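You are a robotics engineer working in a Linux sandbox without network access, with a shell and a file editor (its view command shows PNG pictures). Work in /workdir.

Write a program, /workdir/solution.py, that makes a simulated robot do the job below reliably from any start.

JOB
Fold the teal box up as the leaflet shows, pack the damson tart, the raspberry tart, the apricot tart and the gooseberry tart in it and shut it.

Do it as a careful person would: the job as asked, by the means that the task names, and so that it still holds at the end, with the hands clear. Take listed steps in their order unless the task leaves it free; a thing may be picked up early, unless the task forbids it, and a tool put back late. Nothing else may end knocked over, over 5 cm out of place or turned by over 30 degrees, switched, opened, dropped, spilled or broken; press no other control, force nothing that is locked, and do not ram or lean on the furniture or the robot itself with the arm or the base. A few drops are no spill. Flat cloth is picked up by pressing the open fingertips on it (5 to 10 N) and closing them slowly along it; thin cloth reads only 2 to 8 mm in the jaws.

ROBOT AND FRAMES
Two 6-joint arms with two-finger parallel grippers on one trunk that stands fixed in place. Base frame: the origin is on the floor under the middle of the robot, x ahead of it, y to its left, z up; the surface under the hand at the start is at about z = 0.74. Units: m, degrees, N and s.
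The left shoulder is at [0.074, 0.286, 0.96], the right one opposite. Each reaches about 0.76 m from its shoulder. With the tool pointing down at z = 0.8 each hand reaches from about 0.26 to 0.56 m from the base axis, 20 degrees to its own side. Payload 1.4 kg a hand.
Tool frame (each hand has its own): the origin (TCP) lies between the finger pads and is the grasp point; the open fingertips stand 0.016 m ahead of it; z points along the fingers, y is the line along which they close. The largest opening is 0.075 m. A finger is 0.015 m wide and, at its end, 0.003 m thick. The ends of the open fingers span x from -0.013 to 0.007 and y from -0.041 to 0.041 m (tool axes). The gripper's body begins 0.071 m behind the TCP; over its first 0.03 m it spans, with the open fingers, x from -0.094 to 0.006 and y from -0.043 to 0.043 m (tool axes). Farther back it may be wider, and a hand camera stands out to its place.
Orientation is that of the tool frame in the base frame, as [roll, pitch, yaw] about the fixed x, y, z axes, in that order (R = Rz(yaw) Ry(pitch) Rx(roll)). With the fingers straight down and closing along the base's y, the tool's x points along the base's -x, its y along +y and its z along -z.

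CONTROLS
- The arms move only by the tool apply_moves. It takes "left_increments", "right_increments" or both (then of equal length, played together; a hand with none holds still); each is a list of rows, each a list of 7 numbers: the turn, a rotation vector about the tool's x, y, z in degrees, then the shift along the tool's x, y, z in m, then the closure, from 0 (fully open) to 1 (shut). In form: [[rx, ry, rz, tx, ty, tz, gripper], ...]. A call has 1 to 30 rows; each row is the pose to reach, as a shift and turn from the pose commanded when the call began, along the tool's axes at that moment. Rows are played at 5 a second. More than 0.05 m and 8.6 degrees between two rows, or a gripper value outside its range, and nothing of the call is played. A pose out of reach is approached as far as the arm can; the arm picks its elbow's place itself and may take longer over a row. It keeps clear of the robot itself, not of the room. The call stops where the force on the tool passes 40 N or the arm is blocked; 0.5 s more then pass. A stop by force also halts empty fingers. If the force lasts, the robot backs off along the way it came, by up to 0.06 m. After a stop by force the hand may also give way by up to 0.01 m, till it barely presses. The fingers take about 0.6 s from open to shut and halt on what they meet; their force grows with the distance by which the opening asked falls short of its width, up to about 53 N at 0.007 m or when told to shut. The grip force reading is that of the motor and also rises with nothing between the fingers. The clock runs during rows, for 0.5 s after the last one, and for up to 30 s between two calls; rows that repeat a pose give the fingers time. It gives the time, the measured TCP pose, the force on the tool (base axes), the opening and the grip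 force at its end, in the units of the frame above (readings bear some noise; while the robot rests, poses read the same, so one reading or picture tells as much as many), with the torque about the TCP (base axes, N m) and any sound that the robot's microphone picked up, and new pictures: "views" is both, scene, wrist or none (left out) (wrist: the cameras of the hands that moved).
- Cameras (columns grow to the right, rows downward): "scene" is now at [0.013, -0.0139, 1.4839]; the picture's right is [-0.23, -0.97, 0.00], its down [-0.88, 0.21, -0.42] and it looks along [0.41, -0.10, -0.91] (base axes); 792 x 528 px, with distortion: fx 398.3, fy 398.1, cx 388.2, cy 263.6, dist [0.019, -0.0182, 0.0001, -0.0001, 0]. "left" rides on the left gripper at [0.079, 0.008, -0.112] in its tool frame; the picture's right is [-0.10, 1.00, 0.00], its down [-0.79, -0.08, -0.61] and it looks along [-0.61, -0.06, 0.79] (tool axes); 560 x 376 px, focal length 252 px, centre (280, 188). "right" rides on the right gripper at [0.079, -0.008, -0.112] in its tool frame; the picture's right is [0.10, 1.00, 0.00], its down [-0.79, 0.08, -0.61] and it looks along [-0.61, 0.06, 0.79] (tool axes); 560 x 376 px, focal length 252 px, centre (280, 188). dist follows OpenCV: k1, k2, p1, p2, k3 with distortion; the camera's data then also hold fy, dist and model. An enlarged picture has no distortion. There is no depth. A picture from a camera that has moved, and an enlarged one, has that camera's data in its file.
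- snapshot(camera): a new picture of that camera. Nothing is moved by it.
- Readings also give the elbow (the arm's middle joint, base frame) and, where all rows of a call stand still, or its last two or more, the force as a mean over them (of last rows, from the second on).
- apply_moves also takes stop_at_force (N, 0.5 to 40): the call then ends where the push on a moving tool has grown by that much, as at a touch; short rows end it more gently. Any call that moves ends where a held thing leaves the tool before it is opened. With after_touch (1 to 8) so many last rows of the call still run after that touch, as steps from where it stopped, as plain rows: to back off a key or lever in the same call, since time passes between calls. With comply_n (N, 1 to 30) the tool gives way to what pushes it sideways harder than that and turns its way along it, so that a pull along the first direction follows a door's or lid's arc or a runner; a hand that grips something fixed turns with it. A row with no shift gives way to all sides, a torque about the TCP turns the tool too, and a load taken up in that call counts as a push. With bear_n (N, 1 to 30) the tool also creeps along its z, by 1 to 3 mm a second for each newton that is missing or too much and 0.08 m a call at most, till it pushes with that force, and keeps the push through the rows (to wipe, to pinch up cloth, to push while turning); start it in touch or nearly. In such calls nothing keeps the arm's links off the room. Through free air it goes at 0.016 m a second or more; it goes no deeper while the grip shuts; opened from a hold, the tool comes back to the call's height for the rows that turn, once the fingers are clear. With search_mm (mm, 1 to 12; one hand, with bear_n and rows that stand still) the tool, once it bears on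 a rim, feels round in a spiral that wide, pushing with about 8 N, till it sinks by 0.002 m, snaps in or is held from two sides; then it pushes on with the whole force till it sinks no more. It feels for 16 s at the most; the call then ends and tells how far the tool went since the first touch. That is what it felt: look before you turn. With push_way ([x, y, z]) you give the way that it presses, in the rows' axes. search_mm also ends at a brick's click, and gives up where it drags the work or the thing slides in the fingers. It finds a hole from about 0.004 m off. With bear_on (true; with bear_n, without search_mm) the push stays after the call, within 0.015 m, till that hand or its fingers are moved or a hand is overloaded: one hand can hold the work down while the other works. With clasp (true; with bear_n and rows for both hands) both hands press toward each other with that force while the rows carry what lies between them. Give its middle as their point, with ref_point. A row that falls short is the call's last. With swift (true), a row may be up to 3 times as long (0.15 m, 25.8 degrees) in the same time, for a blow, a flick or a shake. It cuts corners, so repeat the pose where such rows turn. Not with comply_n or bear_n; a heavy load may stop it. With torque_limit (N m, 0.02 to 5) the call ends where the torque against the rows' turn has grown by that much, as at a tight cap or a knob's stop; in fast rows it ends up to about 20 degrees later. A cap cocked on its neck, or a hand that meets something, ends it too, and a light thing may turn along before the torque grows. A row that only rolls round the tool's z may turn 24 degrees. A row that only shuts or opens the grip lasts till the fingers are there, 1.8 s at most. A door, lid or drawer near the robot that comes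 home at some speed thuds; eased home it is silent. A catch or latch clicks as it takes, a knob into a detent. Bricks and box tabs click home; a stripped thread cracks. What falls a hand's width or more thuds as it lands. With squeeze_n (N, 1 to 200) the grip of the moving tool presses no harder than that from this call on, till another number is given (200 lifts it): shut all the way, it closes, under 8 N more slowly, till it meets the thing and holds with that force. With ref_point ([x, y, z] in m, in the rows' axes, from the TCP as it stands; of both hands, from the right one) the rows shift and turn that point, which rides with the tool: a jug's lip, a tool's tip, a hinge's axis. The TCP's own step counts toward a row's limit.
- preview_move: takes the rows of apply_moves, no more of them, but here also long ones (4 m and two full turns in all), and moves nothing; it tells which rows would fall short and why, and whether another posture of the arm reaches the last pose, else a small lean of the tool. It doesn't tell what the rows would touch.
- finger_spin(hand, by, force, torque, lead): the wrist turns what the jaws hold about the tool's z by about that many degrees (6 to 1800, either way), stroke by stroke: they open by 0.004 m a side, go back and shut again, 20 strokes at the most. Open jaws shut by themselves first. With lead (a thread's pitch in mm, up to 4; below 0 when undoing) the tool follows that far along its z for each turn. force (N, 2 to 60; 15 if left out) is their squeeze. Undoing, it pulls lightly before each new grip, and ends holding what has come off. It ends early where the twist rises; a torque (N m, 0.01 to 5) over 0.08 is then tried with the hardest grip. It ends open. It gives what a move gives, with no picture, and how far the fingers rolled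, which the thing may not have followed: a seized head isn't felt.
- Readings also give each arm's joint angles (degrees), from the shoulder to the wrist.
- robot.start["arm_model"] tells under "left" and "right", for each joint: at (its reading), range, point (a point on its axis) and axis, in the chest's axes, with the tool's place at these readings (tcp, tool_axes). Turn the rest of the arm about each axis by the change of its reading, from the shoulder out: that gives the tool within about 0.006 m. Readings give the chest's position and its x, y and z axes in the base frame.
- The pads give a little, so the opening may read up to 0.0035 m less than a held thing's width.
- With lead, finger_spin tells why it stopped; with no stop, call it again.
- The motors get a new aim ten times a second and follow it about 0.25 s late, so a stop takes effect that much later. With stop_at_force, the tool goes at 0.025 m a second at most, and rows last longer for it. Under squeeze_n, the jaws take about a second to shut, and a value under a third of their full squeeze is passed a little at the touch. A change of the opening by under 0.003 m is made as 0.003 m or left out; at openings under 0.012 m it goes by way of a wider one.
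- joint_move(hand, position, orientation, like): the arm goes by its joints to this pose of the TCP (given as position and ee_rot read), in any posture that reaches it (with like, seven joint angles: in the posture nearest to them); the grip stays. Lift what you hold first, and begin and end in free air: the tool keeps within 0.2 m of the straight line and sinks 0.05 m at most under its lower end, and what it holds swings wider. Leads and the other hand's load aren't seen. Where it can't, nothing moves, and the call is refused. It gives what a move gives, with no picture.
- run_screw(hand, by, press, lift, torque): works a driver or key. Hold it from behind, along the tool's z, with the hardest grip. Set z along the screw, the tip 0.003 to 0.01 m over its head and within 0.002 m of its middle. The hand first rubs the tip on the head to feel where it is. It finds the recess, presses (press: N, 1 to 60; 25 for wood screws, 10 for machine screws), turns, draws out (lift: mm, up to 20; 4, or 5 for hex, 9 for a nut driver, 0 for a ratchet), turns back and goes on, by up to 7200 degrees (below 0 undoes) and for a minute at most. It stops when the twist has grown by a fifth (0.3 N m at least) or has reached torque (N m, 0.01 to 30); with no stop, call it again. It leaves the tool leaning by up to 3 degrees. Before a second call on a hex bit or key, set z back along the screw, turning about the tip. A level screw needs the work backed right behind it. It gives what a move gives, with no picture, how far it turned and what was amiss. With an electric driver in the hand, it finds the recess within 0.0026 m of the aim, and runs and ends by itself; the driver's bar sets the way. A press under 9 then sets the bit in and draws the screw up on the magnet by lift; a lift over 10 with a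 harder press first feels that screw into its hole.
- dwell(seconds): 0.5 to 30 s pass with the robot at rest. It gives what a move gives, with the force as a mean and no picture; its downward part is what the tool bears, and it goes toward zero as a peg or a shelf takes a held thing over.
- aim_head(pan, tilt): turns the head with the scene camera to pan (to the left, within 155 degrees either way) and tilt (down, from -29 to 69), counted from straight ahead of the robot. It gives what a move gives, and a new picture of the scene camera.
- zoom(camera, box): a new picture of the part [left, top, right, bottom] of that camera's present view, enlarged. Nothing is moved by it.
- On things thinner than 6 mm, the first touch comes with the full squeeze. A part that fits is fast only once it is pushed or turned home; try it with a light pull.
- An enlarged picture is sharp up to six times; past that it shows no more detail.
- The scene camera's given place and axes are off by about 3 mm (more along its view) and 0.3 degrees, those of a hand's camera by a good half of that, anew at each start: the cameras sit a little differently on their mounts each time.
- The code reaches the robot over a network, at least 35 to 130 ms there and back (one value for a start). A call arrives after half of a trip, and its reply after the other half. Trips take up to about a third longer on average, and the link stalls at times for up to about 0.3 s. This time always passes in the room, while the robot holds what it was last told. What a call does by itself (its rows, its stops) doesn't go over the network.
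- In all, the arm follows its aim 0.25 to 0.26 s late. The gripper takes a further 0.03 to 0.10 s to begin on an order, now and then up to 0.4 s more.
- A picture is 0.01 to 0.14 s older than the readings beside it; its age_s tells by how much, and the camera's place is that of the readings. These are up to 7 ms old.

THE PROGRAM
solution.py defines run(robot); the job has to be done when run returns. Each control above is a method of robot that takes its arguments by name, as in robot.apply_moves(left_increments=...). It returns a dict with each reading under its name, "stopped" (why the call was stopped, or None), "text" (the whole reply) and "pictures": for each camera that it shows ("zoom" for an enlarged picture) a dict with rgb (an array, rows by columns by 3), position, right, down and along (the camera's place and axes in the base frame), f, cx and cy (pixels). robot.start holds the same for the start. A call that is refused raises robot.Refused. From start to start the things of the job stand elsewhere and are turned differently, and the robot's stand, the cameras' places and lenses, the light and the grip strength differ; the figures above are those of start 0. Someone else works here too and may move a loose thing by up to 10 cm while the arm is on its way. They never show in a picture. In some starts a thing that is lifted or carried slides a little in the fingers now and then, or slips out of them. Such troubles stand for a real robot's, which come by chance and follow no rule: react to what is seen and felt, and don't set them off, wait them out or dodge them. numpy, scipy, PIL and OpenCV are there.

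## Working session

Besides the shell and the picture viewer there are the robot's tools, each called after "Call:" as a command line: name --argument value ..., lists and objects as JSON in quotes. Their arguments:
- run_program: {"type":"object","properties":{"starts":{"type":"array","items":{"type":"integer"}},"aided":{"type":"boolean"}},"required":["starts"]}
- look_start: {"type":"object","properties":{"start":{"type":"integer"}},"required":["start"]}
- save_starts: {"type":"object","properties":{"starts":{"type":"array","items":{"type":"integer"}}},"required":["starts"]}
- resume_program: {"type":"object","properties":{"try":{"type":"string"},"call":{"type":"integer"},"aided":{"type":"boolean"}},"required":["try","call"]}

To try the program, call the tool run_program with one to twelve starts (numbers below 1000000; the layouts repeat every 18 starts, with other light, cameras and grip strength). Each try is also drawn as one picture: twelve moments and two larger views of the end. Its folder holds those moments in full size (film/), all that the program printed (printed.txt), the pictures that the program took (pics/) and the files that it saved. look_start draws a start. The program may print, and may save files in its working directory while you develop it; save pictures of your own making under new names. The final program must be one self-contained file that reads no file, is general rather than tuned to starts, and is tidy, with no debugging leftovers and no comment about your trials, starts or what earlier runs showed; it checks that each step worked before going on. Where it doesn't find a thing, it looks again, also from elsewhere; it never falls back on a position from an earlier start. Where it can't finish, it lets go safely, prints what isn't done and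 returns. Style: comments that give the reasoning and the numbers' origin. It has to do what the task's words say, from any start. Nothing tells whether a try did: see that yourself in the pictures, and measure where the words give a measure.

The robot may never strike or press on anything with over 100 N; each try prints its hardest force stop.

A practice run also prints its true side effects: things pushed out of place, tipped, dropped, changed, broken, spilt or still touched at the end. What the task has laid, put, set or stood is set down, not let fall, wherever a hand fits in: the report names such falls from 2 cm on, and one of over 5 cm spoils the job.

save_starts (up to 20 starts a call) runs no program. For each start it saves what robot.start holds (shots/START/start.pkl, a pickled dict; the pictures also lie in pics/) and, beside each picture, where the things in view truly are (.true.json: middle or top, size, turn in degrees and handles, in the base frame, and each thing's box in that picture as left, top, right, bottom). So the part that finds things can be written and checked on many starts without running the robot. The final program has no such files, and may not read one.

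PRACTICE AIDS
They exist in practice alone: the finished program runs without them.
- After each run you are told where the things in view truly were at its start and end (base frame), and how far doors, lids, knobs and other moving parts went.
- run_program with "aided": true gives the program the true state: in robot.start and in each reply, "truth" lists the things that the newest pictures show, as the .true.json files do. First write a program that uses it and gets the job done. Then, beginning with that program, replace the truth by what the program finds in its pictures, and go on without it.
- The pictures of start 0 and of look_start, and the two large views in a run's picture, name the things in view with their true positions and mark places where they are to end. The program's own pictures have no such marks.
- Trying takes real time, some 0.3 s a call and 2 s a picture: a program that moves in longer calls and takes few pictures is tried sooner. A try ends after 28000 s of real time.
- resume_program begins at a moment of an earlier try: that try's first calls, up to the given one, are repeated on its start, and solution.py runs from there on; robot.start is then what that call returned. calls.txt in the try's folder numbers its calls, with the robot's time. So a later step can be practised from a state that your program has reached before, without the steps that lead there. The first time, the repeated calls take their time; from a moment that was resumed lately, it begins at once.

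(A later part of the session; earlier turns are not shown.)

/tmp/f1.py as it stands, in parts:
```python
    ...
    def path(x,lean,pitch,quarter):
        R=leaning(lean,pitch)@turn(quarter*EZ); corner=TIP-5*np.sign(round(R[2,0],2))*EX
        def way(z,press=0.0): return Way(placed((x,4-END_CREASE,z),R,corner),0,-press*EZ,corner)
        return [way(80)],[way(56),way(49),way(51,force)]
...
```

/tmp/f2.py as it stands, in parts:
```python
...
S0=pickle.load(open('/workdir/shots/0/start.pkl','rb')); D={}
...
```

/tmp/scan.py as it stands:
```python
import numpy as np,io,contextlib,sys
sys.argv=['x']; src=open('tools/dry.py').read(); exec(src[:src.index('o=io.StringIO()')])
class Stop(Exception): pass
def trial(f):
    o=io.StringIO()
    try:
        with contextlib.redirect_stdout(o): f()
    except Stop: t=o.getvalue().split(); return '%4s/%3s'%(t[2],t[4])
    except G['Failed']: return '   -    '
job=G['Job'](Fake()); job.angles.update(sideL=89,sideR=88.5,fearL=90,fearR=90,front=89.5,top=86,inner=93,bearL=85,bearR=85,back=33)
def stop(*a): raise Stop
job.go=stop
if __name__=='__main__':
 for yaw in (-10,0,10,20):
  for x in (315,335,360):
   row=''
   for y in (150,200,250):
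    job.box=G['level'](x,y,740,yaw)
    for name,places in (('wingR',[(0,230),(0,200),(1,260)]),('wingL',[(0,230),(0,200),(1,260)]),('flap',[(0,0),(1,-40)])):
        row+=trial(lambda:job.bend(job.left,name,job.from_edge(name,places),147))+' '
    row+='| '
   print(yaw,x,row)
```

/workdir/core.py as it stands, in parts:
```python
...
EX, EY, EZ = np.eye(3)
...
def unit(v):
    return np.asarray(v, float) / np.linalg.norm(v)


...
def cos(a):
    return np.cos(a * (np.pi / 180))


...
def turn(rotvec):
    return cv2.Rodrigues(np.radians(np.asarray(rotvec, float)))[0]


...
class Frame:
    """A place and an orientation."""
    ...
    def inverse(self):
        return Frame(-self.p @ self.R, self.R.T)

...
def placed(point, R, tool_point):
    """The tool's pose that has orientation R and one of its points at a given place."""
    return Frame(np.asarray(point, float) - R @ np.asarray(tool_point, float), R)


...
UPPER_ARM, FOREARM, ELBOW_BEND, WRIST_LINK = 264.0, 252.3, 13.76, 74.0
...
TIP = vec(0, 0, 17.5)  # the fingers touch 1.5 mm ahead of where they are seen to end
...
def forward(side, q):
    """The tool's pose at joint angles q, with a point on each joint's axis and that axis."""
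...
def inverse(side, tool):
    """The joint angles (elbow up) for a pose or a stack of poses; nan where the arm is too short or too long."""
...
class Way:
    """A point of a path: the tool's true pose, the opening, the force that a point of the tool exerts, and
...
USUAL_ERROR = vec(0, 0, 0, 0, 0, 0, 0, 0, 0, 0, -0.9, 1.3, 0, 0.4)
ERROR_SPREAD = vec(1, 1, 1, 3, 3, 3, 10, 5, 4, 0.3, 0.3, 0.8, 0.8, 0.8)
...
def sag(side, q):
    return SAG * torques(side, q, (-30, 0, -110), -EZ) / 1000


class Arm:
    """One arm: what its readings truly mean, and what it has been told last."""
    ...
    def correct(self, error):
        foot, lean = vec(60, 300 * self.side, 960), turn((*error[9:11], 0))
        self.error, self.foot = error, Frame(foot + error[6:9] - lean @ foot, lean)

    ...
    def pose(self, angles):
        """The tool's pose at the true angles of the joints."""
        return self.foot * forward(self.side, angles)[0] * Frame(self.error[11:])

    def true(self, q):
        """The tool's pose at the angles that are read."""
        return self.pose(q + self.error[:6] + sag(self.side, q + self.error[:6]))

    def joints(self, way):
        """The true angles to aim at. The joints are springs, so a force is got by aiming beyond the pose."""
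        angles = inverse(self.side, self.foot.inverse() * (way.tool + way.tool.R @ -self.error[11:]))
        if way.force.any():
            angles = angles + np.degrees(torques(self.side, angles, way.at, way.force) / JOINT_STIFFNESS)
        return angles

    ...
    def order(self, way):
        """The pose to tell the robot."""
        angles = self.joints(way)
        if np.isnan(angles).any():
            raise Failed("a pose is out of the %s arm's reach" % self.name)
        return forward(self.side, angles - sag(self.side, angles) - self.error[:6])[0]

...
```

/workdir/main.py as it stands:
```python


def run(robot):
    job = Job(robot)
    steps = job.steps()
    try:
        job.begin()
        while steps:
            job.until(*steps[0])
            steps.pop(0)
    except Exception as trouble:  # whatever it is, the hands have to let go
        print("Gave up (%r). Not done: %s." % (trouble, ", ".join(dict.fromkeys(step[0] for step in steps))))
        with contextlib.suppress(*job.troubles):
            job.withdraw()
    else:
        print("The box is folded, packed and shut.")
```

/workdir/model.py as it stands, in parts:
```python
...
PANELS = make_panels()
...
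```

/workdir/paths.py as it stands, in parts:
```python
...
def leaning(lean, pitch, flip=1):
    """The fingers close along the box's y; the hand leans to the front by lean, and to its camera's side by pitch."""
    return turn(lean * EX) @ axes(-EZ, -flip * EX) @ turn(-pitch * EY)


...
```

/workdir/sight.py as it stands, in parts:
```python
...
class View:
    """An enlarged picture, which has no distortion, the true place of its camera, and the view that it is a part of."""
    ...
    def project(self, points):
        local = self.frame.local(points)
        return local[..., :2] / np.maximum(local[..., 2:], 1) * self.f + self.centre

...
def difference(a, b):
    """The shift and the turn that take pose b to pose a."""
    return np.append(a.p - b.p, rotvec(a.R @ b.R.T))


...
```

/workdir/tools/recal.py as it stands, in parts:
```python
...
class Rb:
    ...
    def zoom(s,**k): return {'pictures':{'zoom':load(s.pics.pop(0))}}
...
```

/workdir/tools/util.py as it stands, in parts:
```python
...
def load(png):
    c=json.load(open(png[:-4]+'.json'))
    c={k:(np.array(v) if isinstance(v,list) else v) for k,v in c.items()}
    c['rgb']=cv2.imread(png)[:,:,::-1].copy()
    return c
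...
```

```bash
cd /workdir; export OMP_NUM_THREADS=1 OPENBLAS_NUM_THREADS=1; sed '/^def fit/,$d' /tmp/f2.py > /tmp/f3.py; cat >> /tmp/f3.py <<'E'
SAG0=SAG.copy()
def fit(arm,d,extra):
    box=Frame(*d['box']); sp=np.append(ERROR_SPREAD,[1e-3]*15); sp[11:14]=0.3; sp[6]=15
    for k,s in extra: sp[14+k]=s
    def mis(e):
        global SAG
        SAG=SAG0+e[17:23]; arm.correct(e[:14]); return np.array([w@difference(arm.true(q+e[23:29]*(q-90)/100)*Frame(R=turn(e[14:17]))*Frame(p,R),box) for q,p,R,w in d['L']])
    def res(e): m=mis(e).ravel(); return np.append(np.sign(m)*np.sqrt(4*np.log1p(m*m/4)),(e-np.append(USUAL_ERROR,[0]*15))/sp)
    e=least_squares(res,np.append(d['error'],[0]*15),x_scale=sp).x; return e,np.sqrt((res(e)[:-29]**2).mean()),mis(e)
for key in (('089_start114','left'),('088_start96','left')):
  d=D[key]; arm=Arm('left',S0); print(key,d['n'],d['error'])
  for tag,extra in (('none',[]),('rot',[(k,3) for k in range(3)]),('sag',[(k,8) for k in range(3,9)]),('gain',[(k,3) for k in range(9,15)])):
    e,r,m=fit(arm,d,extra); print(tag,'%.2f'%r,e[:11],e[[14+k for k,_ in extra]])
    if tag=='none':
        box=Frame(*d['box'])
        for (q,p,R,w),mm in zip(d['L'],m): print('   ',q.round(),'dq',arm.joints(Way(box*Frame(p,R).inverse()))-arm.joints(Way(arm.true(q))),'%.0f'%np.abs(mm).max())
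E
timeout 500 python3 /tmp/f3.py | sed 's/  */ /g; s/\. / /g'
```

```text
('089_start114', 'left') 10 [-0.3 0.4 -0.6 7.6 0.8 -0.3 27.7 -8.1 -6.1 -0.2 -0.9 1.3 0.4 4.4]
none 1.29 [-0.3 0.2 0.3 6.9 0.7 -0.4 30.4 -8.5 -7 -0.1 -1 ] []
 [-22 49 73 75 72 58.] dq [-0.3 -1.1 2 -0.7 0.1 -0.2] 7
 [ -7 27 106 47 79 21.] dq [ 0.1 0.2 -0.4 0.3 0.2 0.4] 1
 [-10 22 114 40 72 8.] dq [ 0.1 0.1 -0.1 0.1 0 0.2] 1
 [-13 52 66 81 70 -36.] dq [-0.2 -2.2 4.1 -1.6 0.3 -0 ] 15
 [ 33 34 105 54 116 -69.] dq [ 0.1 -1 1.2 -1 0 -0 ] 2
 [ 54 41 93 69 106 -46.] dq [-0.1 -0.2 0.3 -0.1 -0 -0.3] 1
 [ 50 41 92 69 109 -34.] dq [ 0 -0.7 0.8 -0.5 -0 -0.2] 1
 [ 44 8 134 33 110 -66.] dq [-0 -0.2 0.2 -0.1 -0.2 -0.2] 1
 [ -1 9 129 36 72 -99.] dq [ 0.3 -0.2 0 -0.2 0.1 0.3] 2
 [-32 25 120 43 54 73.] dq [ 0.3 0 -0 -0.1 -0.1 0.3] 3
 [-19 0 145 22 67 103.] dq [-0.2 0.1 0.1 -0.2 -0.1 0 ] 1
 [ 6 46 73 75 111 87.] dq [-0.3 -2.2 3.6 -1.4 -0.3 -0 ] 13
rot 1.26 [-0.5 0.1 0.4 6.8 0.7 0.1 30.4 -9.2 -6.9 -0.1 -0.9] [-0.2 0.1 0.6]
sag 1.24 [-0.3 -0.2 0.1 6.5 0.7 -0.3 30.8 -8.3 -6.7 -0.2 -0.9] [ 0 1.1 2.2 -4.7 -0.9 -2.6]
gain 1.20 [-0.5 -0.5 0.7 6.6 0.8 -0.3 29.9 -8.9 -6.5 -0.2 -0.9] [-0.2 -1.1 -1.1 -0.1 0.2 0.2]
('088_start96', 'left') 10 [-0.5 0.1 -0 7 0.6 -0.2 27.5 -2.7 -4.1 -0.1 -0.9 0.9 0.7 2.3]
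none 1.26 [-0.6 0.1 0.4 6.7 0.6 -0.3 28.7 -3.2 -4.5 -0.1 -0.9] []
 [-23 50 72 75 72 56.] dq [-0.1 -0.9 1.6 -0.6 0.3 -0.2] 6
 [ -9 26 106 46 79 20.] dq [ 0.3 -0.1 -0.1 -0.1 0.3 0.6] 2
 [-12 22 114 40 72 7.] dq [-0 -0.1 0.1 -0.3 -0.1 0.1] 2
 [ 21 13 123 40 81 -1.] dq [-0.6 -0.1 -0.2 0.2 -0.2 -0.5] 2
 [ 49 40 94 68 109 -35.] dq [ 0 -0.7 0.8 -0.5 -0 -0.2] 1
 [ 53 40 95 68 107 -47.] dq [-0.2 -0.6 0.8 -0.5 0 -0.2] 1
 [ 32 33 107 53 117 -71.] dq [ 0.1 -1.2 1.3 -1.1 -0.1 -0.2] 2
 [ 43 7 136 32 110 -67.] dq [-0.7 -0.7 0.7 -0.6 -0.3 -0.7] 1
 [ -2 9 130 36 72 -100.] dq [-0 0.4 -0.6 0.5 -0.1 -0.2] 1
 [-14 52 64 81 70 -38.] dq [-0.3 -2.3 4.2 -1.8 0.1 -0.3] 14
 [ 5 45 74 74 111 86.] dq [ 0.1 -1.9 3.3 -1.4 0 0.1] 11
 [-20 1 144 23 67 101.] dq [ 0.4 0.2 -0.1 -0.2 0.3 0.2] 2
rot 1.21 [-0.6 0.3 0.3 6.8 0.6 -0.6 28.8 -3.2 -4.5 -0.1 -1 ] [-0.1 -0.3 -0.2]
sag 1.23 [-0.5 -0.3 0.3 6.5 0.6 -0.3 29.5 -2.9 -4.2 -0.1 -0.9] [-0 1.1 2 -2.5 3.8 -0.9]
gain 1.20 [-1 -0.4 0.4 6.5 0.7 -0.3 26.7 -3.4 -3.9 -0.2 -0.9] [-0.4 -1.3 -1.1 0 0.1 0.1]
```

```bash
cd /workdir; export OMP_NUM_THREADS=1 OPENBLAS_NUM_THREADS=1; sed '/^def fit/,$d' /tmp/f2.py > /tmp/f4.py; cat >> /tmp/f4.py <<'E'
def fit(arm,d,sp,keep=lambda q:True):
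    box=Frame(*d['box'])
    def mis(e): arm.correct(e); return np.array([w@difference(arm.true(q)*Frame(p,R),box) for q,p,R,w in d['L'] if keep(q)])
    def res(e): return np.append(mis(e).ravel(),(e-USUAL_ERROR)/sp)
    e=least_squares(res,d['error'],x_scale=sp).x; return e,np.sqrt((mis(e)**2).mean())
for key in (('089_start114','left'),('088_start96','left')):
  d=D[key]; arm=Arm('left',S0); box=Frame(*d['box'])
  sp=ERROR_SPREAD.copy(); sp[11:]=.3; sp[:6]=10; sp[6:9]=30
  print(*fit(arm,d,sp)); sp[:3]=1; print(*fit(arm,d,sp,lambda q:q[3]<60))
  for q,p,R,w in sorted(d['L'],key=lambda l:l[0][3]):
    t=box*Frame(p,R).inverse(); print('  ',q.round(),'read',forward(1,q)[0].p.round(),'true-read',difference(t,forward(1,q)[0])[:3],'true-model',difference(t,arm.true(q)))
  break
E
timeout 500 python3 /tmp/f4.py | sed 's/  */ /g; s/\. / /g'
```

```text
[ -1 1.6 -2.3 9.2 0.8 -1 22.9 -12.2 -14.7 -0.1 -2 1.8 0.1 1.9] 1.929528332257227
[-0.1 -0 0.7 6.7 0.7 -0.1 31.6 -7.9 -7.5 -0.1 -1 1.2 0.1 0.5] 0.6969270068744634
 [-19 0 145 22 67 103.] read [347 288 855.] true-read [ 6.1 -15.1 -13.5] true-model [ 0.2 1 -0.2 -0.1 0 0.1]
 [ 44 8 134 33 110 -66.] read [308 191 844.] true-read [13.5 14.5 -3.9] true-model [-0.2 -0.5 0.2 -0 0.3 -0.2]
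 [ -1 9 129 36 72 -99.] read [364 292 834.] true-read [ 1.1 -5.6 -9 ] true-model [ 0.6 -0.7 0.6 0.2 -0.1 -0.1]
 [-10 22 114 40 72 8.] read [369 300 836.] true-read [ 1.3 -11.4 -2.6] true-model [-0 -0.1 -0.1 0 0.2 0 ]
 [-32 25 120 43 54 73.] read [366 336 851.] true-read [ 12.1 -21.2 -1.5] true-model [ 0.6 -0.8 -0.1 -0.1 0 -0.1]
 [ -7 27 106 47 79 21.] read [384 295 839.] true-read [ 1.6 -9.4 -1 ] true-model [0.4 0.3 0.1 0.2 0.3 0.3]
 [ 33 34 105 54 116 -69.] read [381 227 836.] true-read [11.9 8.7 4.4] true-model [-1.4 0.5 0.6 -0.3 -0.4 -0.2]
 [ 50 41 92 69 109 -34.] read [309 123 840.] true-read [18.9 13.6 9.5] true-model [-0.8 0.7 0.6 -0.3 0.2 -0.2]
 [ 54 41 93 69 106 -46.] read [298 106 838.] true-read [21.2 14.7 8.6] true-model [ 0.1 0.7 0.3 -0 0.4 -0.1]
 [ 6 46 73 75 111 87.] read [450 276 839.] true-read [-6.6 -0.7 2.4] true-model [-9.8 2.4 0.5 -0.4 0.3 0.4]
 [-22 49 73 75 72 58.] read [437 355 849.] true-read [ 1.4 -15.5 4.1] true-model [-6.3 0.6 0.1 -0.1 0.1 0 ]
 [-13 52 66 81 70 -36.] read [422 349 847.] true-read [-5.2 -9.8 6.3] true-model [-10.6 0.9 -0.1 0.1 0.3 0.1]
```

```bash
cd /workdir; export OMP_NUM_THREADS=1 OPENBLAS_NUM_THREADS=1; sed '/^def fit/,$d' /tmp/f2.py > /tmp/f5.py; cat >> /tmp/f5.py <<'E'
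import sys,json; sys.path.insert(0,'tools'); from util import load
d=D['108_start114','left']; fs=sorted(glob.glob('runs/108_start114/pics/*zoom.png'))[4:16]; ims=[]
for i in (3,11):
    q,p,R,w=d['L'][i]; pic=load(fs[i]); v=View(pic,Frame((76.6,8.6,-112.4),turn((-28.5,-31.4,91.8)))); im=cv2.resize(pic['rgb'][:,:,::-1],None,fx=1.4,fy=1.4)
    for n,P in PANELS.items(): cv2.polylines(im,[np.int32(v.project(Frame(p,R)([(x,y,3) for x,y in P[3]]))*1.4)],True,(0,0,255),1)
    ims.append(im); print(fs[i],pic['age_s'])
cv2.imwrite('/tmp/a.png',np.hstack(ims))
# residual along x against the read x, all runs
for (run,name),d in sorted(D.items()):
    arm=Arm(name,S0); arm.correct(d['error']); box=Frame(*d['box'])
    for q,p,R,w in d['L']:
        e=difference(box*Frame(p,R).inverse(),arm.true(q))
        if np.abs(w@difference(arm.true(q)*Frame(p,R),box)).max()>4.5 and '114' not in run and '96' not in run: print(run,name[0],q.round(),e,d['error'][3:9])
print(np.percentile([q[3] for d in D.values() for q,*_ in d['L']],(50,75,90,100)))
E
timeout 500 python3 /tmp/f5.py | sed 's/  */ /g; s/\. / /g'; sed -n 12,60p runs/108_start114/calls.txt | awk '{printf "%s:%s ", $2, substr($4,1,1)}'
```

```text
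runs/108_start114/pics/027_zoom.png 0.017
runs/108_start114/pics/058_zoom.png 0.031
088_start99 l [-28 20 123 57 74 51.] [-1.3 -6.1 2.7 5.5 2.7 2.8] [ -1.8 1.2 3.2 -14.4 -0.3 -1.5]
089_start106 l [38 47 70 70 91 -4.] [ 18.1 -16.5 0.1 0.6 -0.4 -0.1] [ 5.5 1.4 -2.4 23.9 -2 -6.5]
[45.8 63.3 74.9 82.4]
24.4:d 24.5:z 27.9:a 29.0:d 29.1:z 30.7:a 31.8:d 31.9:z 36.5:a 37.6:d 37.7:z 42.2:a 43.3:d 43.4:z 45.8:a 46.9:d 47.0:z 48.6:a 49.7:d 49.8:z 52.2:a 53.3:d 53.4:z 57.6:a 58.7:d 58.8:z 65.5:a 68.9:a 70.0:d 70.1:z 72.5:a 73.6:d 73.7:z 79.9:a 81.0:d 81.1:z 87.8:a 88.6:a 89.4:j 89.5:z 89.6:z 96.8:j 96.9:z 97.1:z 106.2:a 109.2:a 110.3:d 110.3:z 112.9:a 
```

View /tmp/a.png

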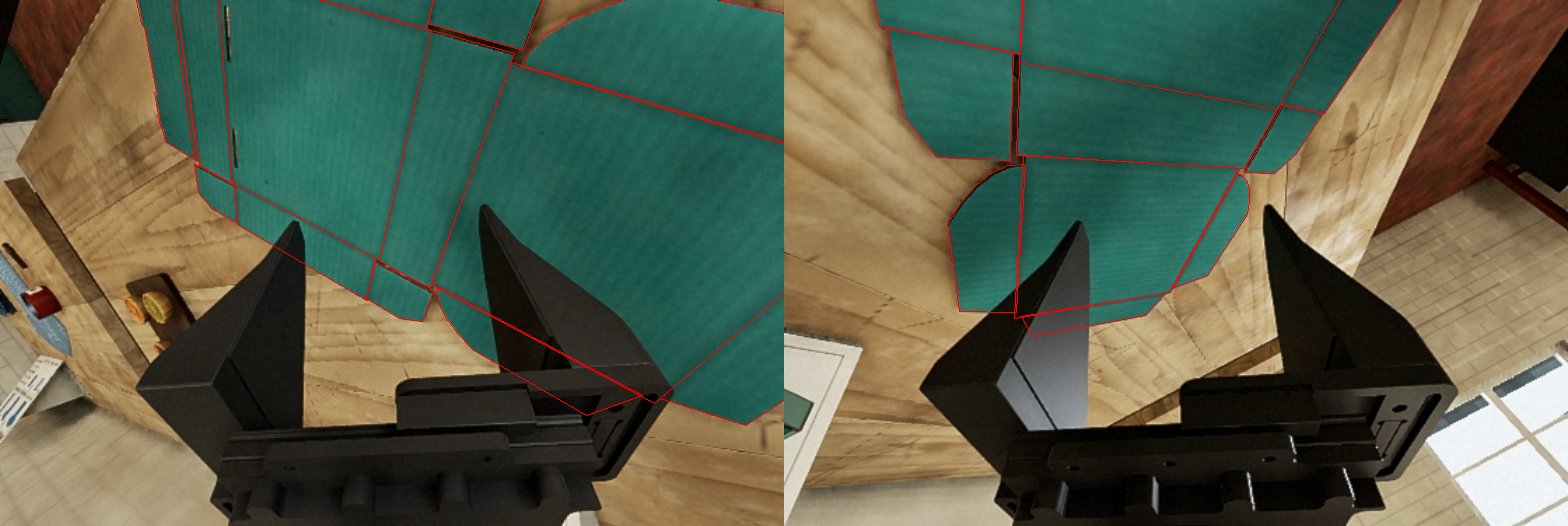

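```bash
cd /workdir; export OMP_NUM_THREADS=1 OPENBLAS_NUM_THREADS=1; sed '/^for key/,$d' /tmp/f4.py > /tmp/f6.py; cat >> /tmp/f6.py <<'E'
sp=ERROR_SPREAD.copy(); sp[11:]=.3; sp[6]=20; sp[3]=5
for (run,name),d in sorted(D.items(),key=lambda k:k[1]['error'][6]):
    if abs(d['error'][6])<11: continue
    arm=Arm(name,S0); box=Frame(*d['box'])
    def dq(q): t=arm.true(q); return inverse(arm.side,t)-inverse(arm.side,t+-arm.error[6:9])
    arm.correct(d['error']); big=[tuple(q) for q,*_ in d['L'] if abs(dq(q)[2])>5 and q[2]<90]
    if not big: continue
    e,r=fit(arm,d,sp,lambda q:tuple(q) not in big); print(run[9:],name[0],'%.2f'%r,e[3:9])
    for q,p,R,w in d['L']:
        if tuple(q) in big: t=box*Frame(p,R).inverse(); print('  ',q[:4].round(),'dq',dq(q)[1:4],'res',difference(t,arm.true(q))[:3],'true-read q',(inverse(arm.side,t)-q)[:5])
d=D['108_start114','left']; arm=Arm('left',S0); box=Frame(*d['box']); print([(inverse(1,box*Frame(p,R).inverse())-q)[1:4].round(1).tolist() for q,p,R,w in d['L']])
e,r=fit(arm,d,sp,lambda q:q[2]>80)
for P,R in (((330,240,740),leaning(0,0)),((322,237,740),turn(-33*EZ)@leaning(0,30)@turn(90*EZ)),((322,237,740),turn(-33*EZ)@leaning(0,30)@turn(-90*EZ))):
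    arm.correct(d['error']); t=placed(P,R,TIP); q=inverse(1,arm.order(Way(t))); arm.correct(e); print(q.round(),arm.true(q)(TIP)-P)
E
timeout 500 python3 /tmp/f6.py | sed 's/  */ /g; s/\. / /g'
```

```text
93 r nan [-0 0 0 0 -0 0.]
 [36 59 47 49.] dq [ 0 -0 0.] res [-15.4 3.3 9.1] true-read q [ 1.3 -6.7 12.2 -8.5 0.4]
 [47 57 52 42.] dq [ 0 -0 0.] res [-16.1 6.5 9.8] true-read q [ 1.7 -5.4 9.9 -7.1 0.5]
 [57 49 65 31.] dq [ 0 -0 0.] res [-17.1 7.6 11.5] true-read q [ 1.9 -3.4 6.1 -4.7 0.6]
 [54 62 53 18.] dq [ 0 -0 0.] res [-17.9 4.9 14.5] true-read q [ 1.7 -4.7 9.1 -6.9 0.9]
 [44 59 59 21.] dq [ 0 -0 0.] res [-15.2 3.8 11.1] true-read q [ 1.3 -4.9 9.5 -7.4 0.7]
 [40 47 78 14.] dq [ 0 -0 0.] res [-16.3 4.8 10.6] true-read q [ 1.5 -4.1 7.4 -6.2 0.6]
 [41 47 78 17.] dq [ 0 -0 0.] res [-13.9 2.7 11.6] true-read q [ 1.3 -4.1 7 -5.6 0.6]
 [53 49 68 26.] dq [ 0 -0 0.] res [-16.4 7.8 10.6] true-read q [ 1.8 -3.8 7 -5.6 0.5]
 [43 45 69 34.] dq [ 0 -0 0.] res [-14.3 7 8 ] true-read q [ 1.5 -4.5 7.8 -6.2 0.4]
 [40 57 53 41.] dq [ 0 -0 0.] res [-15.4 6.9 7.5] true-read q [ 1.3 -6.1 11.3 -8.3 0.2]
 [53 54 39 63.] dq [ 0 -0 0.] res [-16.2 8.4 4.4] true-read q [ 1.6 -6.6 12 -8 -0.1]
 [54 46 71 28.] dq [ 0 -0 0.] res [-15.5 6.5 7.1] true-read q [ 1.4 -3.7 6.5 -5.2 0 ]
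115 r 0.67 [ -3.5 1.3 -3.8 -18.1 5.2 0.4]
 [29 52 61 61.] dq [-3.7 6.6 -3.3] res [-1.8 -0 -0.4] true-read q [ 2.7 -3.9 6.6 -6.5 2 ]
 [27 65 48 57.] dq [-5 9.7 -5.5] res [-2.2 0.4 -1.8] true-read q [ 2.5 -5.4 10.3 -9.5 2.3]
 [51 65 38 75.] dq [-2.7 5 -1.3] res [-1.2 -1.2 0 ] true-read q [ 2.8 -3 5.7 -5.1 1.7]
 [41 60 39 73.] dq [-4.1 7.6 -3.4] res [-2 0.1 -0.6] true-read q [ 2.9 -4.9 9.1 -7.5 2 ]
 [49 57 51 51.] dq [-2.4 4.3 -1.6] res [ 1 -1.2 1.1] true-read q [ 2.3 -2.7 4.5 -4.9 1.8]
 [38 48 70 41.] dq [-2.7 4.7 -2.4] res [-1.7 0.9 -0.5] true-read q [ 2.8 -3 5.2 -6.1 2.5]
 [43 63 39 57.] dq [-4.2 7.9 -4 ] res [ 0.1 -1.5 -0.4] true-read q [ 2.3 -5 9.5 -8.2 2.3]
111 r 0.35 [ -2.8 -0.9 2 -15.8 -0.4 0.1]
 [36 60 44 50.] dq [-5.1 9.6 -5 ] res [-0.8 -0.9 -0.4] true-read q [ 1.4 -5.5 9.8 -7.5 0.4]
 [47 59 48 44.] dq [-3.9 7.3 -3.5] res [-0.3 -0.5 -0.1] true-read q [ 1.7 -4 7.3 -5.8 0.6]
 [58 59 43 43.] dq [-3.4 6.3 -2.7] res [0.5 0.2 0.6] true-read q [ 1.9 -3.1 5.7 -4.8 0.7]
 [53 64 49 20.] dq [-3.3 6.4 -3.2] res [ 0.7 -0.9 0.7] true-read q [ 1.7 -3.5 6.7 -5.7 1 ]
 [44 61 55 23.] dq [-3.5 6.8 -3.5] res [ 1.6 -2.1 -1.1] true-read q [ 1.4 -4 7.7 -6.6 0.9]
 [41 49 75 15.] dq [-2.8 5.1 -2.7] res [-0.9 -0.1 -0.7] true-read q [ 1.7 -3.3 5.8 -5.5 1 ]
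 [41 49 75 18.] dq [-2.8 5.1 -2.6] res [ 1.1 -1.9 0.5] true-read q [ 1.5 -3.3 5.4 -5 0.9]
 [43 47 66 35.] dq [-3.1 5.4 -2.6] res [-0.3 -0.3 -0.2] true-read q [ 1.7 -3.6 6.1 -5.4 0.8]
 [40 58 50 43.] dq [-4.2 7.8 -4 ] res [-1.2 -0 -0.5] true-read q [ 1.5 -5 9.2 -7.3 0.6]
92 r 0.65 [ -2.7 4.6 2 -18 2.9 1 ]
 [23 46 84 42.] dq [-3.3 5.9 -3.2] res [0.7 1.3 0.5] true-read q [ 2.4 -2.7 4.1 -4.4 5.3]
 [32 55 53 75.] dq [-4.2 7.5 -3.2] res [-0.6 1.3 0.6] true-read q [ 2.9 -4 6.9 -5.7 5.5]
 [47 58 48 66.] dq [-3.4 6.2 -2.5] res [-2.4 0.6 0.5] true-read q [ 3.2 -3.5 6.6 -5.6 5.8]
 [50 59 44 79.] dq [-3 5.4 -1.4] res [-0.6 -0.3 -0.1] true-read q [ 3.1 -3 5.9 -4.7 5.5]
 [52 57 48 53.] dq [-2.9 5.1 -2.1] res [-0.1 -1.5 0.6] true-read q [ 2.8 -3.2 6.2 -5.3 6.3]
 [33 60 41 78.] dq [-5.3 9.7 -4.4] res [-0.8 -0.1 0.1] true-read q [ 2.7 -5.7 10.5 -7.7 5.7]
91 r 0.69 [ -3.1 0 -0.2 -13.4 -0.9 -0.3]
 [33 57 52 64.] dq [-3.8 7.2 -3.5] res [ 0.3 -0.7 -0.8] true-read q [ 0.9 -3.9 7 -6.3 0.9]
 [40 62 47 48.] dq [-3.9 7.5 -3.8] res [-0.9 0.3 -0.6] true-read q [ 1.2 -4.2 8.1 -7 1.4]
 [46 59 44 61.] dq [-3.8 7.2 -3.3] res [ 0.2 -0.2 -1.3] true-read q [ 1.3 -3.6 7.2 -6.2 1.3]
 [46 54 59 46.] dq [-2.8 5.2 -2.3] res [-0.1 0.2 -0.7] true-read q [ 1.3 -2.9 5.6 -5.5 1.2]
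 [50 59 50 46.] dq [-3 5.7 -2.6] res [ 0.9 -0.2 -0.4] true-read q [ 1.2 -3.1 6.3 -5.8 1.2]
 [42 53 62 44.] dq [-2.9 5.3 -2.7] res [-1 1.4 -0.8] true-read q [ 1.3 -3 5.7 -5.8 1.3]
109 r 0.82 [ -3.3 0.1 -0.2 -13.5 0 1.2]
 [33 57 52 64.] dq [-3.8 6.7 -3.2] res [ 0.6 -1 -0 ] true-read q [ 1.4 -3.6 6.3 -5.9 1.1]
 [41 65 42 51.] dq [-4.2 8 -3.9] res [-0.5 -0.1 -0 ] true-read q [ 1.7 -4.3 8.1 -6.9 1.6]
 [31 67 43 55.] dq [-4.7 8.9 -4.7] res [ 1.4 -2.1 -1 ] true-read q [ 1.1 -4.6 8.7 -7.6 1.1]
 [51 59 49 46.] dq [-2.9 5.1 -2.1] res [1 0.2 0.1] true-read q [ 1.7 -2.7 5.3 -5.3 1.4]
 [42 53 61 44.] dq [-2.8 4.9 -2.3] res [-1 1.5 -0.2] true-read q [ 1.8 -2.9 5.3 -5.7 1.4]
95 r 0.61 [ -3.4 0.5 -3.1 -13.5 -0 2.3]
 [43 59 47 76.] dq [-3.6 6.2 -2.6] res [-0.3 -0.1 0.5] true-read q [ 1 -3.6 6.7 -6.1 1 ]
 [39 53 56 63.] dq [-3.4 5.6 -2.5] res [-1.2 -0.1 0.5] true-read q [ 1 -3.6 6.4 -6.2 1.4]
97 r 0.82 [ -3.3 1.5 -4.2 -11.4 -0.3 -0.2]
 [29 54 58 62.] dq [-3 5.6 -2.7] res [-1.6 0.6 0.2] true-read q [ 2.1 -2.8 4.8 -5.5 2 ]
 [35 60 51 48.] dq [-3.2 6.1 -3.1] res [-0.4 -0.7 -0.1] true-read q [ 2.1 -3.3 6.1 -6.5 2.5]
 [26 66 44 58.] dq [-4.1 8.1 -4.3] res [ 0.6 -0.4 -0.9] true-read q [ 1.8 -3.6 6.8 -7 2.2]
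 [47 59 46 52.] dq [-2.9 5.5 -2.5] res [ 1.3 -1.1 0.7] true-read q [ 1.9 -3 5.6 -5.9 2 ]
93 l 0.47 [ -0.4 -1.1 -0.6 -11.9 -1.7 -0.5]
 [-18 54 59 65.] dq [-3.3 6.1 -2.8] res [-0.5 -0.6 0.6] true-read q [-0.8 -3.8 7.1 -3.5 -1.2]
 [-16 61 46 73.] dq [-4.2 8.1 -3.8] res [-1 1.4 0.5] true-read q [-1 -4.9 9.4 -4.8 -1.3]
 [27 60 53 76.] dq [-2.9 5.7 -2.4] res [-0.6 -0.1 -0.7] true-read q [ 0.1 -3.5 6.9 -3.7 -1.2]
 [ 8 63 41 82.] dq [-4.6 8.8 -4.2] res [-0 -0 -0.2] true-read q [-0.3 -5.2 9.9 -5.3 -1.1]
 [28 63 52 79.] dq [-2.9 5.8 -2.5] res [-1.6 0.2 -1 ] true-read q [ 0.1 -4 7.9 -4.5 -1.2]
 [-16 61 45 78.] dq [-4.4 8.4 -4 ] res [-0.2 -0.9 0.7] true-read q [-0.7 -5 9.5 -5 -1.5]
107 r 0.72 [ 3 -0.6 -2.5 11 2.9 -1.2]
 [33 59 56 44.] dq [ 4 -7.4 3.7] res [-3.1 -0.6 -0.7] true-read q [-0.6 3.3 -5.1 5.2 -0.1]
 [54 62 44 45.] dq [ 4.5 -8.5 4 ] res [-1.9 -0.7 0.1] true-read q [-1 4.1 -6.4 5.9 -0.5]
 [60 64 39 48.] dq [ 4.8 -9.2 4.2] res [-0.1 -1.2 0.1] true-read q [-1.2 4.4 -6.8 5.9 -0.6]
 [54 63 39 50.] dq [ 5.3 -10 4.7] res [ 0 -1.2 0.6] true-read q [-1.3 4.8 -8 6.7 -0.4]
 [39 55 54 46.] dq [ 3.9 -7 3.3] res [-1.2 0.1 0.8] true-read q [-0.9 3.8 -6.1 5.8 0 ]
 [50 59 48 42.] dq [ 4.2 -7.8 3.8] res [-2.1 0.2 0.8] true-read q [-1 3.9 -6.2 6 -0.3]
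95 l 0.69 [ 2.8 -3.6 0.6 12.1 1.5 -2.4]
 [-4 55 63 73.] dq [ 3.7 -6.5 2.8] res [-0.2 -0.3 0.1] true-read q [-0.6 3.3 -6.1 4.9 -3.3]
 [30 59 46 81.] dq [ 4.3 -7.7 3.3] res [ 0.9 1.2 -0 ] true-read q [-1.8 4.1 -7.1 5.3 -3 ]
 [41 53 56 72.] dq [ 2.9 -4.9 2.1] res [1.7 2.1 0.5] true-read q [-2.1 3.2 -5 4.7 -2.9]
98 r 0.63 [ 0.8 1.4 -2.1 13 1.7 1 ]
 [22 53 61 75.] dq [ 3.9 -7.4 3.7] res [1.5 1.1 0.1] true-read q [ 0.2 4.4 -8.1 4.8 1.8]
 [44 56 53 78.] dq [ 3.7 -7.1 3.3] res [ 0.6 0.8 -0.6] true-read q [-0.4 3.8 -6.8 3.8 1.7]
 [57 62 40 60.] dq [ 4.7 -9.4 4.5] res [-0.7 -1 0.4] true-read q [-0.5 3.6 -6.2 4 1.4]
 [38 51 63 71.] dq [ 3.2 -6.1 2.8] res [ 1.4 0.6 -0.3] true-read q [-0.2 3.6 -6.3 3.7 1.9]
 [50 58 46 71.] dq [ 4.2 -8.3 3.9] res [-1.1 -0 0.2] true-read q [-0.3 3.9 -6.9 4.2 1.9]
 [37 52 60 69.] dq [ 3.6 -6.9 3.5] res [-1.8 0.4 1.6] true-read q [-0.1 2.4 -4.5 2.8 2.2]
 [45 57 52 57.] dq [ 4.1 -8 4.3] res [-0.8 -0.5 0.7] true-read q [-0.5 3.9 -7 5 1.6]
104 l 1.29 [ 2.2 -0.3 -2.9 15.7 1.9 -0.5]
 [ 3 47 71 58.] dq [ 4.1 -7.3 3.3] res [-1.2 -0.5 1.2] true-read q [-0.3 3.4 -5.6 4.8 0.2]
 [ 6 58 53 72.] dq [ 5.9 -11.1 5.3] res [-0.6 1 0.8] true-read q [-0.6 4.6 -8.3 6 0.4]
 [26 46 72 57.] dq [ 3.5 -6.2 2.8] res [-1.3 0.6 0.6] true-read q [-1.1 3.3 -4.9 4.8 0.4]
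 [33 63 46 80.] dq [ 5.3 -10.3 4.4] res [-0.4 1.7 0.6] true-read q [-1.5 4.3 -7.4 5.2 0.4]
 [-0 54 54 76.] dq [ 5.9 -11 5.1] res [-1.4 0.3 1.2] true-read q [-0.4 5 -8.8 6.2 0.2]
 [ 3 49 67 67.] dq [ 4.4 -7.9 3.5] res [-1.9 0.3 1.2] true-read q [-0.3 3.2 -5.4 4.3 0.1]
98 l 0.75 [ 2.1 -0.4 1.4 16.8 -0.6 -1.2]
 [40 50 65 58.] dq [ 3.9 -6.9 3.2] res [0.6 1.6 0.9] true-read q [-1.6 4.1 -6.1 5 0.2]
 [37 54 57 77.] dq [ 4.6 -8.4 3.6] res [-0.6 -0.5 -0.2] true-read q [-1.2 4.6 -7.2 4.9 0.2]
 [30 55 55 76.] dq [ 5.6 -10.4 5 ] res [0.6 1.8 0.9] true-read q [-1.2 5.1 -8.5 5.7 0.4]
106 l 0.66 [ 4.8 1.4 -2.5 24.6 -3 -4.6]
 [37 42 82 73.] dq [ 5.1 -8.1 2.7] res [-0.3 1.7 1.1] true-read q [-0.9 4.5 -6.3 6.6 2.5]
 [31 43 78 54.] dq [ 5.7 -9.1 3.5] res [-2.3 1.3 1.1] true-read q [-0.3 4.7 -6.6 7.4 2.1]
 [38 47 70 70.] dq [ 5.9 -9.7 3.7] res [ 17 -15.9 1.1] true-read q [ -0.1 13.3 -22.8 14.8 3 ]
 [36 52 57 71.] dq [ 7.6 -13.2 5.6] res [-4.2 1.2 1.6] true-read q [-0.3 5.4 -8.3 8.2 2.4]
 [40 47 72 73.] dq [ 5.6 -9.1 3.4] res [-0.4 1.3 0.6] true-read q [-1 4.9 -7.1 7.3 2.6]
96 l 0.69 [ 6.4 0.5 -0.1 31.1 -1.6 -4.5]
 [-23 50 72 75.] dq [ 7.6 -13.1 5.1] res [-6.2 0.1 -0.6] true-read q [ 1.2 5.4 -9 9.7 -0 ]
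 [-14 52 64 81.] dq [ 9.3 -16.6 6.9] res [-11.2 0.7 -0.7] true-read q [ 0.2 5.1 -8.4 9.6 0 ]
 [ 5 45 74 74.] dq [ 8.3 -13.9 5.6] res [-9.2 0.4 -0.5] true-read q [-0.3 5.2 -8.3 9.6 0.5]
114 l 0.73 [ 6.6 0.7 0 32 -6.8 -6.9]
 [-22 49 73 75.] dq [ 7.4 -12.2 4.1] res [-6.6 0.6 -0.1] true-read q [ 2.1 5.3 -8.1 9 -0.5]
 [-13 52 66 81.] dq [ 9.2 -15.7 6 ] res [-10.9 0.6 -0.5] true-read q [ 1.3 5.2 -8.1 9.1 0.1]
 [ 6 46 74 75.] dq [ 9.1 -14.9 5.9] res [-10.1 2.2 0.7] true-read q [ 0.3 5.8 -9 10.1 -0 ]
114 l 0.70 [ 6.6 0.7 -0 32.1 -7 -6.8]
 [-22 49 73 75.] dq [ 7.4 -12.2 4.1] res [-6.7 0.8 -0.1] true-read q [ 2 5.2 -8.1 9 -0.5]
 [-13 52 66 81.] dq [ 9.1 -15.6 6 ] res [-10.9 1 -0.3] true-read q [ 1.3 5.2 -8.1 9.1 0 ]
 [ 6 46 73 75.] dq [ 9.1 -15 6 ] res [-10 2.5 0.5] true-read q [ 0.2 5.9 -9.1 10.1 -0 ]
[[5.3, -8.1, 9.0], [6.0, -7.8, 8.3], [5.5, -6.6, 7.2], [5.2, -8.1, 9.1], [4.9, -7.3, 7.6], [5.0, -7.4, 8.2], [4.8, -7.3, 8.0], [5.6, -5.0, 4.5], [6.4, -6.2, 5.9], [3.8, -4.3, 4.1], [6.2, -4.4, 3.2], [5.8, -9.0, 10.1]]
[ 11 25 130 19 89 11.] [-0.6 0.2 1.4]
[ 18 8 176 -41 82 -103.] [-3.7 2.8 2.1]
[-11 13 164 -26 69 50.] [-2.8 -0.2 2.3]/tmp/f6.py:10: RuntimeWarning: Mean of empty slice.
  e=least_squares(res,d['error'],x_scale=sp).x; return e,np.sqrt((mis(e)**2).mean())
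numpy/_core/_methods.py:144: RuntimeWarning: invalid value encountered in scalar divide
  ret = ret.dtype.type(ret / rcount)
```

```bash
cd /workdir; mkdir -p keep/c15; cp core.py model.py sight.py paths.py steps.py main.py keep/c15/; export OMP_NUM_THREADS=1 OPENBLAS_NUM_THREADS=1; sed '/^def fit/,$d' /tmp/f2.py > /tmp/f7.py; cat >> /tmp/f7.py <<'E'
C=[9,99,1]
def short(arm,a):
    shift=arm.error[6:9]*(1,1,C[2]); j=forward(arm.side,a)[1]; u=j[3]-j[1]; out=shift@unit(u)
    def span(e): return np.sqrt(UPPER_ARM**2+FOREARM**2+2*UPPER_ARM*FOREARM*cos(e-ELBOW_BEND))
    lim=np.clip(out,span(a[2]+C[1])-span(a[2]),span(a[2]-C[0])-span(a[2]))
    return shift*(1-lim/out) if out else 0*shift
def true(arm,q): a=q+arm.error[:6]+sag(arm.side,q+arm.error[:6]); return arm.pose(a)+-short(arm,a)
sp=ERROR_SPREAD.copy(); sp[11:]=.3; sp[6]=15
def fit(arm,d):
    box=Frame(*d['box'])
    def mis(e): arm.correct(e); return np.array([w@difference(true(arm,q)*Frame(p,R),box) for q,p,R,w in d['L']])
    def res(e): m=mis(e).ravel(); return np.append(np.sign(m)*np.sqrt(4*np.log1p(m*m/4)),(e-USUAL_ERROR)/sp)
    return 2*least_squares(res,d['error'],x_scale=sp,ftol=1e-3).cost
K=[k for k,d in sorted(D.items(),key=lambda k:k[1]['error'][6]) if abs(d['error'][6])>11 and '108' not in k[0]]
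P=[k for k in K if D[k]['error'][6]>0]; N=[k for k in K if D[k]['error'][6]<-14]
print([k[0][9:]+k[1][0] for k in P],[k[0][9:]+k[1][0] for k in N])
for c in ((60,60,1),(10,60,1),(9,60,1),(8,60,1),(7,60,1),(10,60,0),(9,60,0),(8,60,0),(7,60,0)): C[:]=c; print(c,[round(fit(Arm(k[1],S0),D[k])) for k in P])
for c in ((9,60,1),(9,11,1),(9,10,1),(9,9,1),(9,8,1)): C[:]=c; print(c,[round(fit(Arm(k[1],S0),D[k])) for k in N])
E
timeout 560 python3 /tmp/f7.py
```

```text
['107r', '95l', '98r', '104l', '98l', '106l', '96l', '114l'] ['93r', '115r', '111r', '92r', '99l', '91r', '109r']
(60, 60, 1) [221, 50, 115, 93, 43, 61, 127, 138]
(10, 60, 1) [47, 38, 33, 62, 43, 57, 45, 60]
(9, 60, 1) [49, 38, 33, 64, 46, 65, 54, 72]
(8, 60, 1) [51, 39, 37, 68, 52, 75, 73, 100]
(7, 60, 1) [55, 42, 41, 76, 62, 88, 100, 131]
(10, 60, 0) [49, 38, 33, 63, 44, 65, 43, 56]
(9, 60, 0) [51, 38, 33, 68, 49, 74, 56, 74]
(8, 60, 0) [57, 41, 36, 77, 58, 88, 79, 104]
(7, 60, 0) [58, 45, 41, 88, 70, 111, 114, 145]
(9, 60, 1) [49, 56, 43, 45, 81, 34, 48]
(9, 11, 1) [54, 56, 43, 45, 81, 34, 48]
(9, 10, 1) [62, 56, 44, 45, 81, 34, 48]
(9, 9, 1) [73, 61, 47, 49, 81, 34, 48]
(9, 8, 1) [87, 71, 54, 54, 81, 34, 46]
```

```bash
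cd /workdir; export OMP_NUM_THREADS=1 OPENBLAS_NUM_THREADS=1; sed -i '/^for c in/d' /tmp/f7.py; echo 'for c in ((10.5,60,1),(11,60,1),(11.5,60,1),(12.5,60,1)): C[:]=c; print(c,[round(fit(Arm(k[1],S0),D[k])) for k in P])' >> /tmp/f7.py; timeout 300 python3 /tmp/f7.py | tail -4; cat tools/scan.py | head -14; cat tools/sim.py; cat tools/sims.sh; (ulimit -v 3000000; timeout 250 python3 /tmp/f1.py)
```

```text
(10.5, 60, 1) [47, 38, 33, 62, 43, 55, 45, 60]
(11, 60, 1) [47, 38, 33, 62, 43, 54, 49, 64]
(11.5, 60, 1) [47, 38, 33, 62, 43, 54, 56, 72]
(12.5, 60, 1) [47, 38, 33, 62, 43, 61, 78, 94]
import sys,time,pickle,os,numpy as np
exec(''.join(open('/workdir/'+f).read() for f in ('core.py','model.py','sight.py','paths.py')+(('steps.py',) if 'JOB' in globals() else ())))
np.set_printoptions(precision=1,suppress=True,linewidth=200)
def reply(qs):
    d={'clock':0,'stopped':None,'text':'','truth':[]}
    for h,q in qs.items():
        T=forward(1 if h=='left' else -1,np.array(q,float))[0]
        d.update({h+'_position':(T.p/1000).tolist(),h+'_ee_rot':Rotation.from_matrix(T.R).as_euler('xyz',degrees=True),h+'_opening':.075,h+'_force':[0,0,0],h+'_gripper_force':0,h+'_joint angles':np.insert(q,2,0)})
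    return d
class R: start=reply({h:(-72,10,80,75,90,0) for h in('left','right')})
rig=Rig(R()); NONE=np.zeros((0,3))
L=lambda x,y,yaw:level(x,y,740,yaw)
FLAT={n:0. for n in PANELS}
SIDES=dict(FLAT,sideL=79,sideR=79); EARS=dict(SIDES,fearL=80,fearR=80)
# usage: sim.py layouts...   dry run of the whole job with an ideal robot (env SEED, SHOVE=mm)
exec(open('/workdir/tools/env.py').read())
class Ideal:
    Refused=Failed
    def __init__(s): s.start=R.start; s.r=dict(R.start); s.calls=0; s.tart=False
    def pose(s,h): return Frame(vec(*s.r[h+'_position'])*1000,Rotation.from_euler('xyz',s.r[h+'_ee_rot'],degrees=True).as_matrix())
    def put(s,h,T):
        s.r=dict(s.r); s.calls+=1
        s.r.update({h+'_position':T.p/1000,h+'_ee_rot':Rotation.from_matrix(T.R).as_euler('xyz',degrees=True),h+'_joint angles':np.insert(inverse(1 if h=='left' else -1,T),2,0)}); return s.r
    def apply_moves(s,**k):
        for h in ('left','right'):
            if h+'_increments' in k:
                rows=np.vstack([np.zeros(7),k[h+'_increments']]); assert len(rows)<32
                for a,b in zip(rows,rows[1:]):
                    if np.linalg.norm(a[3:6]-b[3:6])>.05 or np.linalg.norm(rotvec(turn(a[:3]).T@turn(b[:3])))>8.6: raise Failed('REFUSED row')
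                r=rows[-1]; s.put(h,s.pose(h)*Frame(r[3:6]*1000,turn(r[:3]))); s.r[h+'_opening']=max(.075*(1-r[6]),.05*s.tart)
        return s.r
    def joint_move(s,hand,position,orientation,like): return s.put(hand,Frame(vec(*position)*1000,Rotation.from_euler('xyz',orientation,degrees=True).as_matrix()))
    def dwell(s,seconds): return s.r
def sim(n,seed=0,shove=0):
    rnd=np.random.default_rng(seed*100+n); job=env(n); rb=job.rig.robot=Ideal(); log=[]; last={}
    for arm in (job.left,job.right):
        arm.correct(USUAL_ERROR+rnd.normal(0,.6,14)*ERROR_SPREAD); arm.calibrated=arm.parked=True; arm.take(rb.r); arm.settle()
    def look():
        job.park(job.left); job.park(job.right); job.guesses=[]; job.take_stock()
    arrange,shift,bend,pack,press=job.arrange,job.shift,job.bend,job.pack,job.press
    def arranged(*a,**k): last['p']=arrange(*a,**k); log.append(','.join('%s%.0f'%(p.arm.name[0],p.merit) for p in last['p'])); return last['p']
    def jiggle(s):
        old=job.box; job.box=job.box*level(*rnd.normal(0,s,2),0,rnd.normal(0,s/3))
    def shifted(goal,paths,slide):
        old=job.box; inside=[k for k in job.tarts if job.is_packed(k)]
        if not shift(goal,paths,slide): log.append('NO'); return False
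        if paths is dragging: job.box=old.toward(job.box,rnd.uniform(.65,.95))
        jiggle(1.5); log.append('%s(%.0f %.0f %.0f)'%('>~'[paths is dragging],*job.box.p[:2],job.box.yaw))
        for k in inside: job.tarts[k]=job.box(old.local(job.tarts[k]))
        return True
    def bent(name,*a):
        a0=job.angles[name]
        try: bend(name,*a)
        finally: job.angles[name]=a0
        job.angles[name]={'side':77 if a0>28 else 46,'flap':71}.get(name[:4],86); jiggle(3)
    def packed():
        rb.tart=True; name=[k for k in FILLINGS if not job.is_packed(k)][0]
        try: pack()
        finally: rb.tart=False
        p=last['p'][0].legs[4][0].tool((0,0,9)); job.tarts[name]=vec(*p[:2],743)
    def pressed(plan): job.approach(plan); job.rig.move(plan.arm,plan.legs[1]); job.rig.clicks=2
    rbk,pn=job.raise_back,job.pinch
    def backed(): rbk(); job.angles.update(back=rnd.uniform(24.5,30),lid=rnd.uniform(-3,3))
    def pinched(name): rb.tart=1.3; pn(name); rb.tart=False; job.angles[name]=rnd.uniform(13.5,17)
    job.raise_back,job.pinch=backed,pinched
    shut=job.shut
    def closed(): shut(); job.tarts={}
    job.shut=closed
    job.look,job.arrange,job.shift,job.bend,job.pack,job.press=look,arranged,shifted,bent,packed,pressed
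    job.box_moved=lambda:False; job.hand_view=lambda arm:None; job.find_tart=lambda v,name,near:near
    t=time.time(); when=rnd.integers(2,20) if shove else -1
    try:
        for i,st in enumerate(job.steps()):
            if i==when:
                room=job.free_room(); inside=[k for k in job.tarts if job.is_packed(k)]
                for _ in range(50):
                    a=rnd.uniform(0,360); d=vec(cos(a),sin(a),0)*shove
                    if room(job.box+d)>10 and job.footing(job.box+d)>-10:
                        job.box=job.box+d; log.append('SHOVE(%.0f %.0f)'%tuple(job.box.p[:2]))
                        for k in inside: job.tarts[k]=job.tarts[k]+d
                        break
            if not st[1](): log.append('|'+(st[3] if len(st)>3 else st[0].split()[2])[:5])
            job.until(*st)
    except Failed as e: log.append('FAILED %s'%e)
    print(n,'' if job.known else '(env?)','%.0fs'%(time.time()-t),' '.join(log),flush=True); return job
if __name__=='__main__' and 'LIB' not in globals():
    for n in sys.argv[1:]: sim(int(n),int(os.environ.get('SEED',0)),float(os.environ.get('SHOVE',0)))
export OMP_NUM_THREADS=1 OPENBLAS_NUM_THREADS=1; cd /workdir; echo ${@:-$(seq 0 17)} | xargs -n1 -P2 python3 tools/sim.py 2>&1
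(360, 240, 10) right x -0 pitch 35 merit 4.5
(364, 261, 4) right x 0 pitch 42 merit 3.8
(366, 221, 10) right x -0 pitch 25 merit 5.5
(395, 225, 12) right x -0 pitch 35 merit 4.5
(340, 230, 0) right x 0 pitch 25 merit 5.5
```

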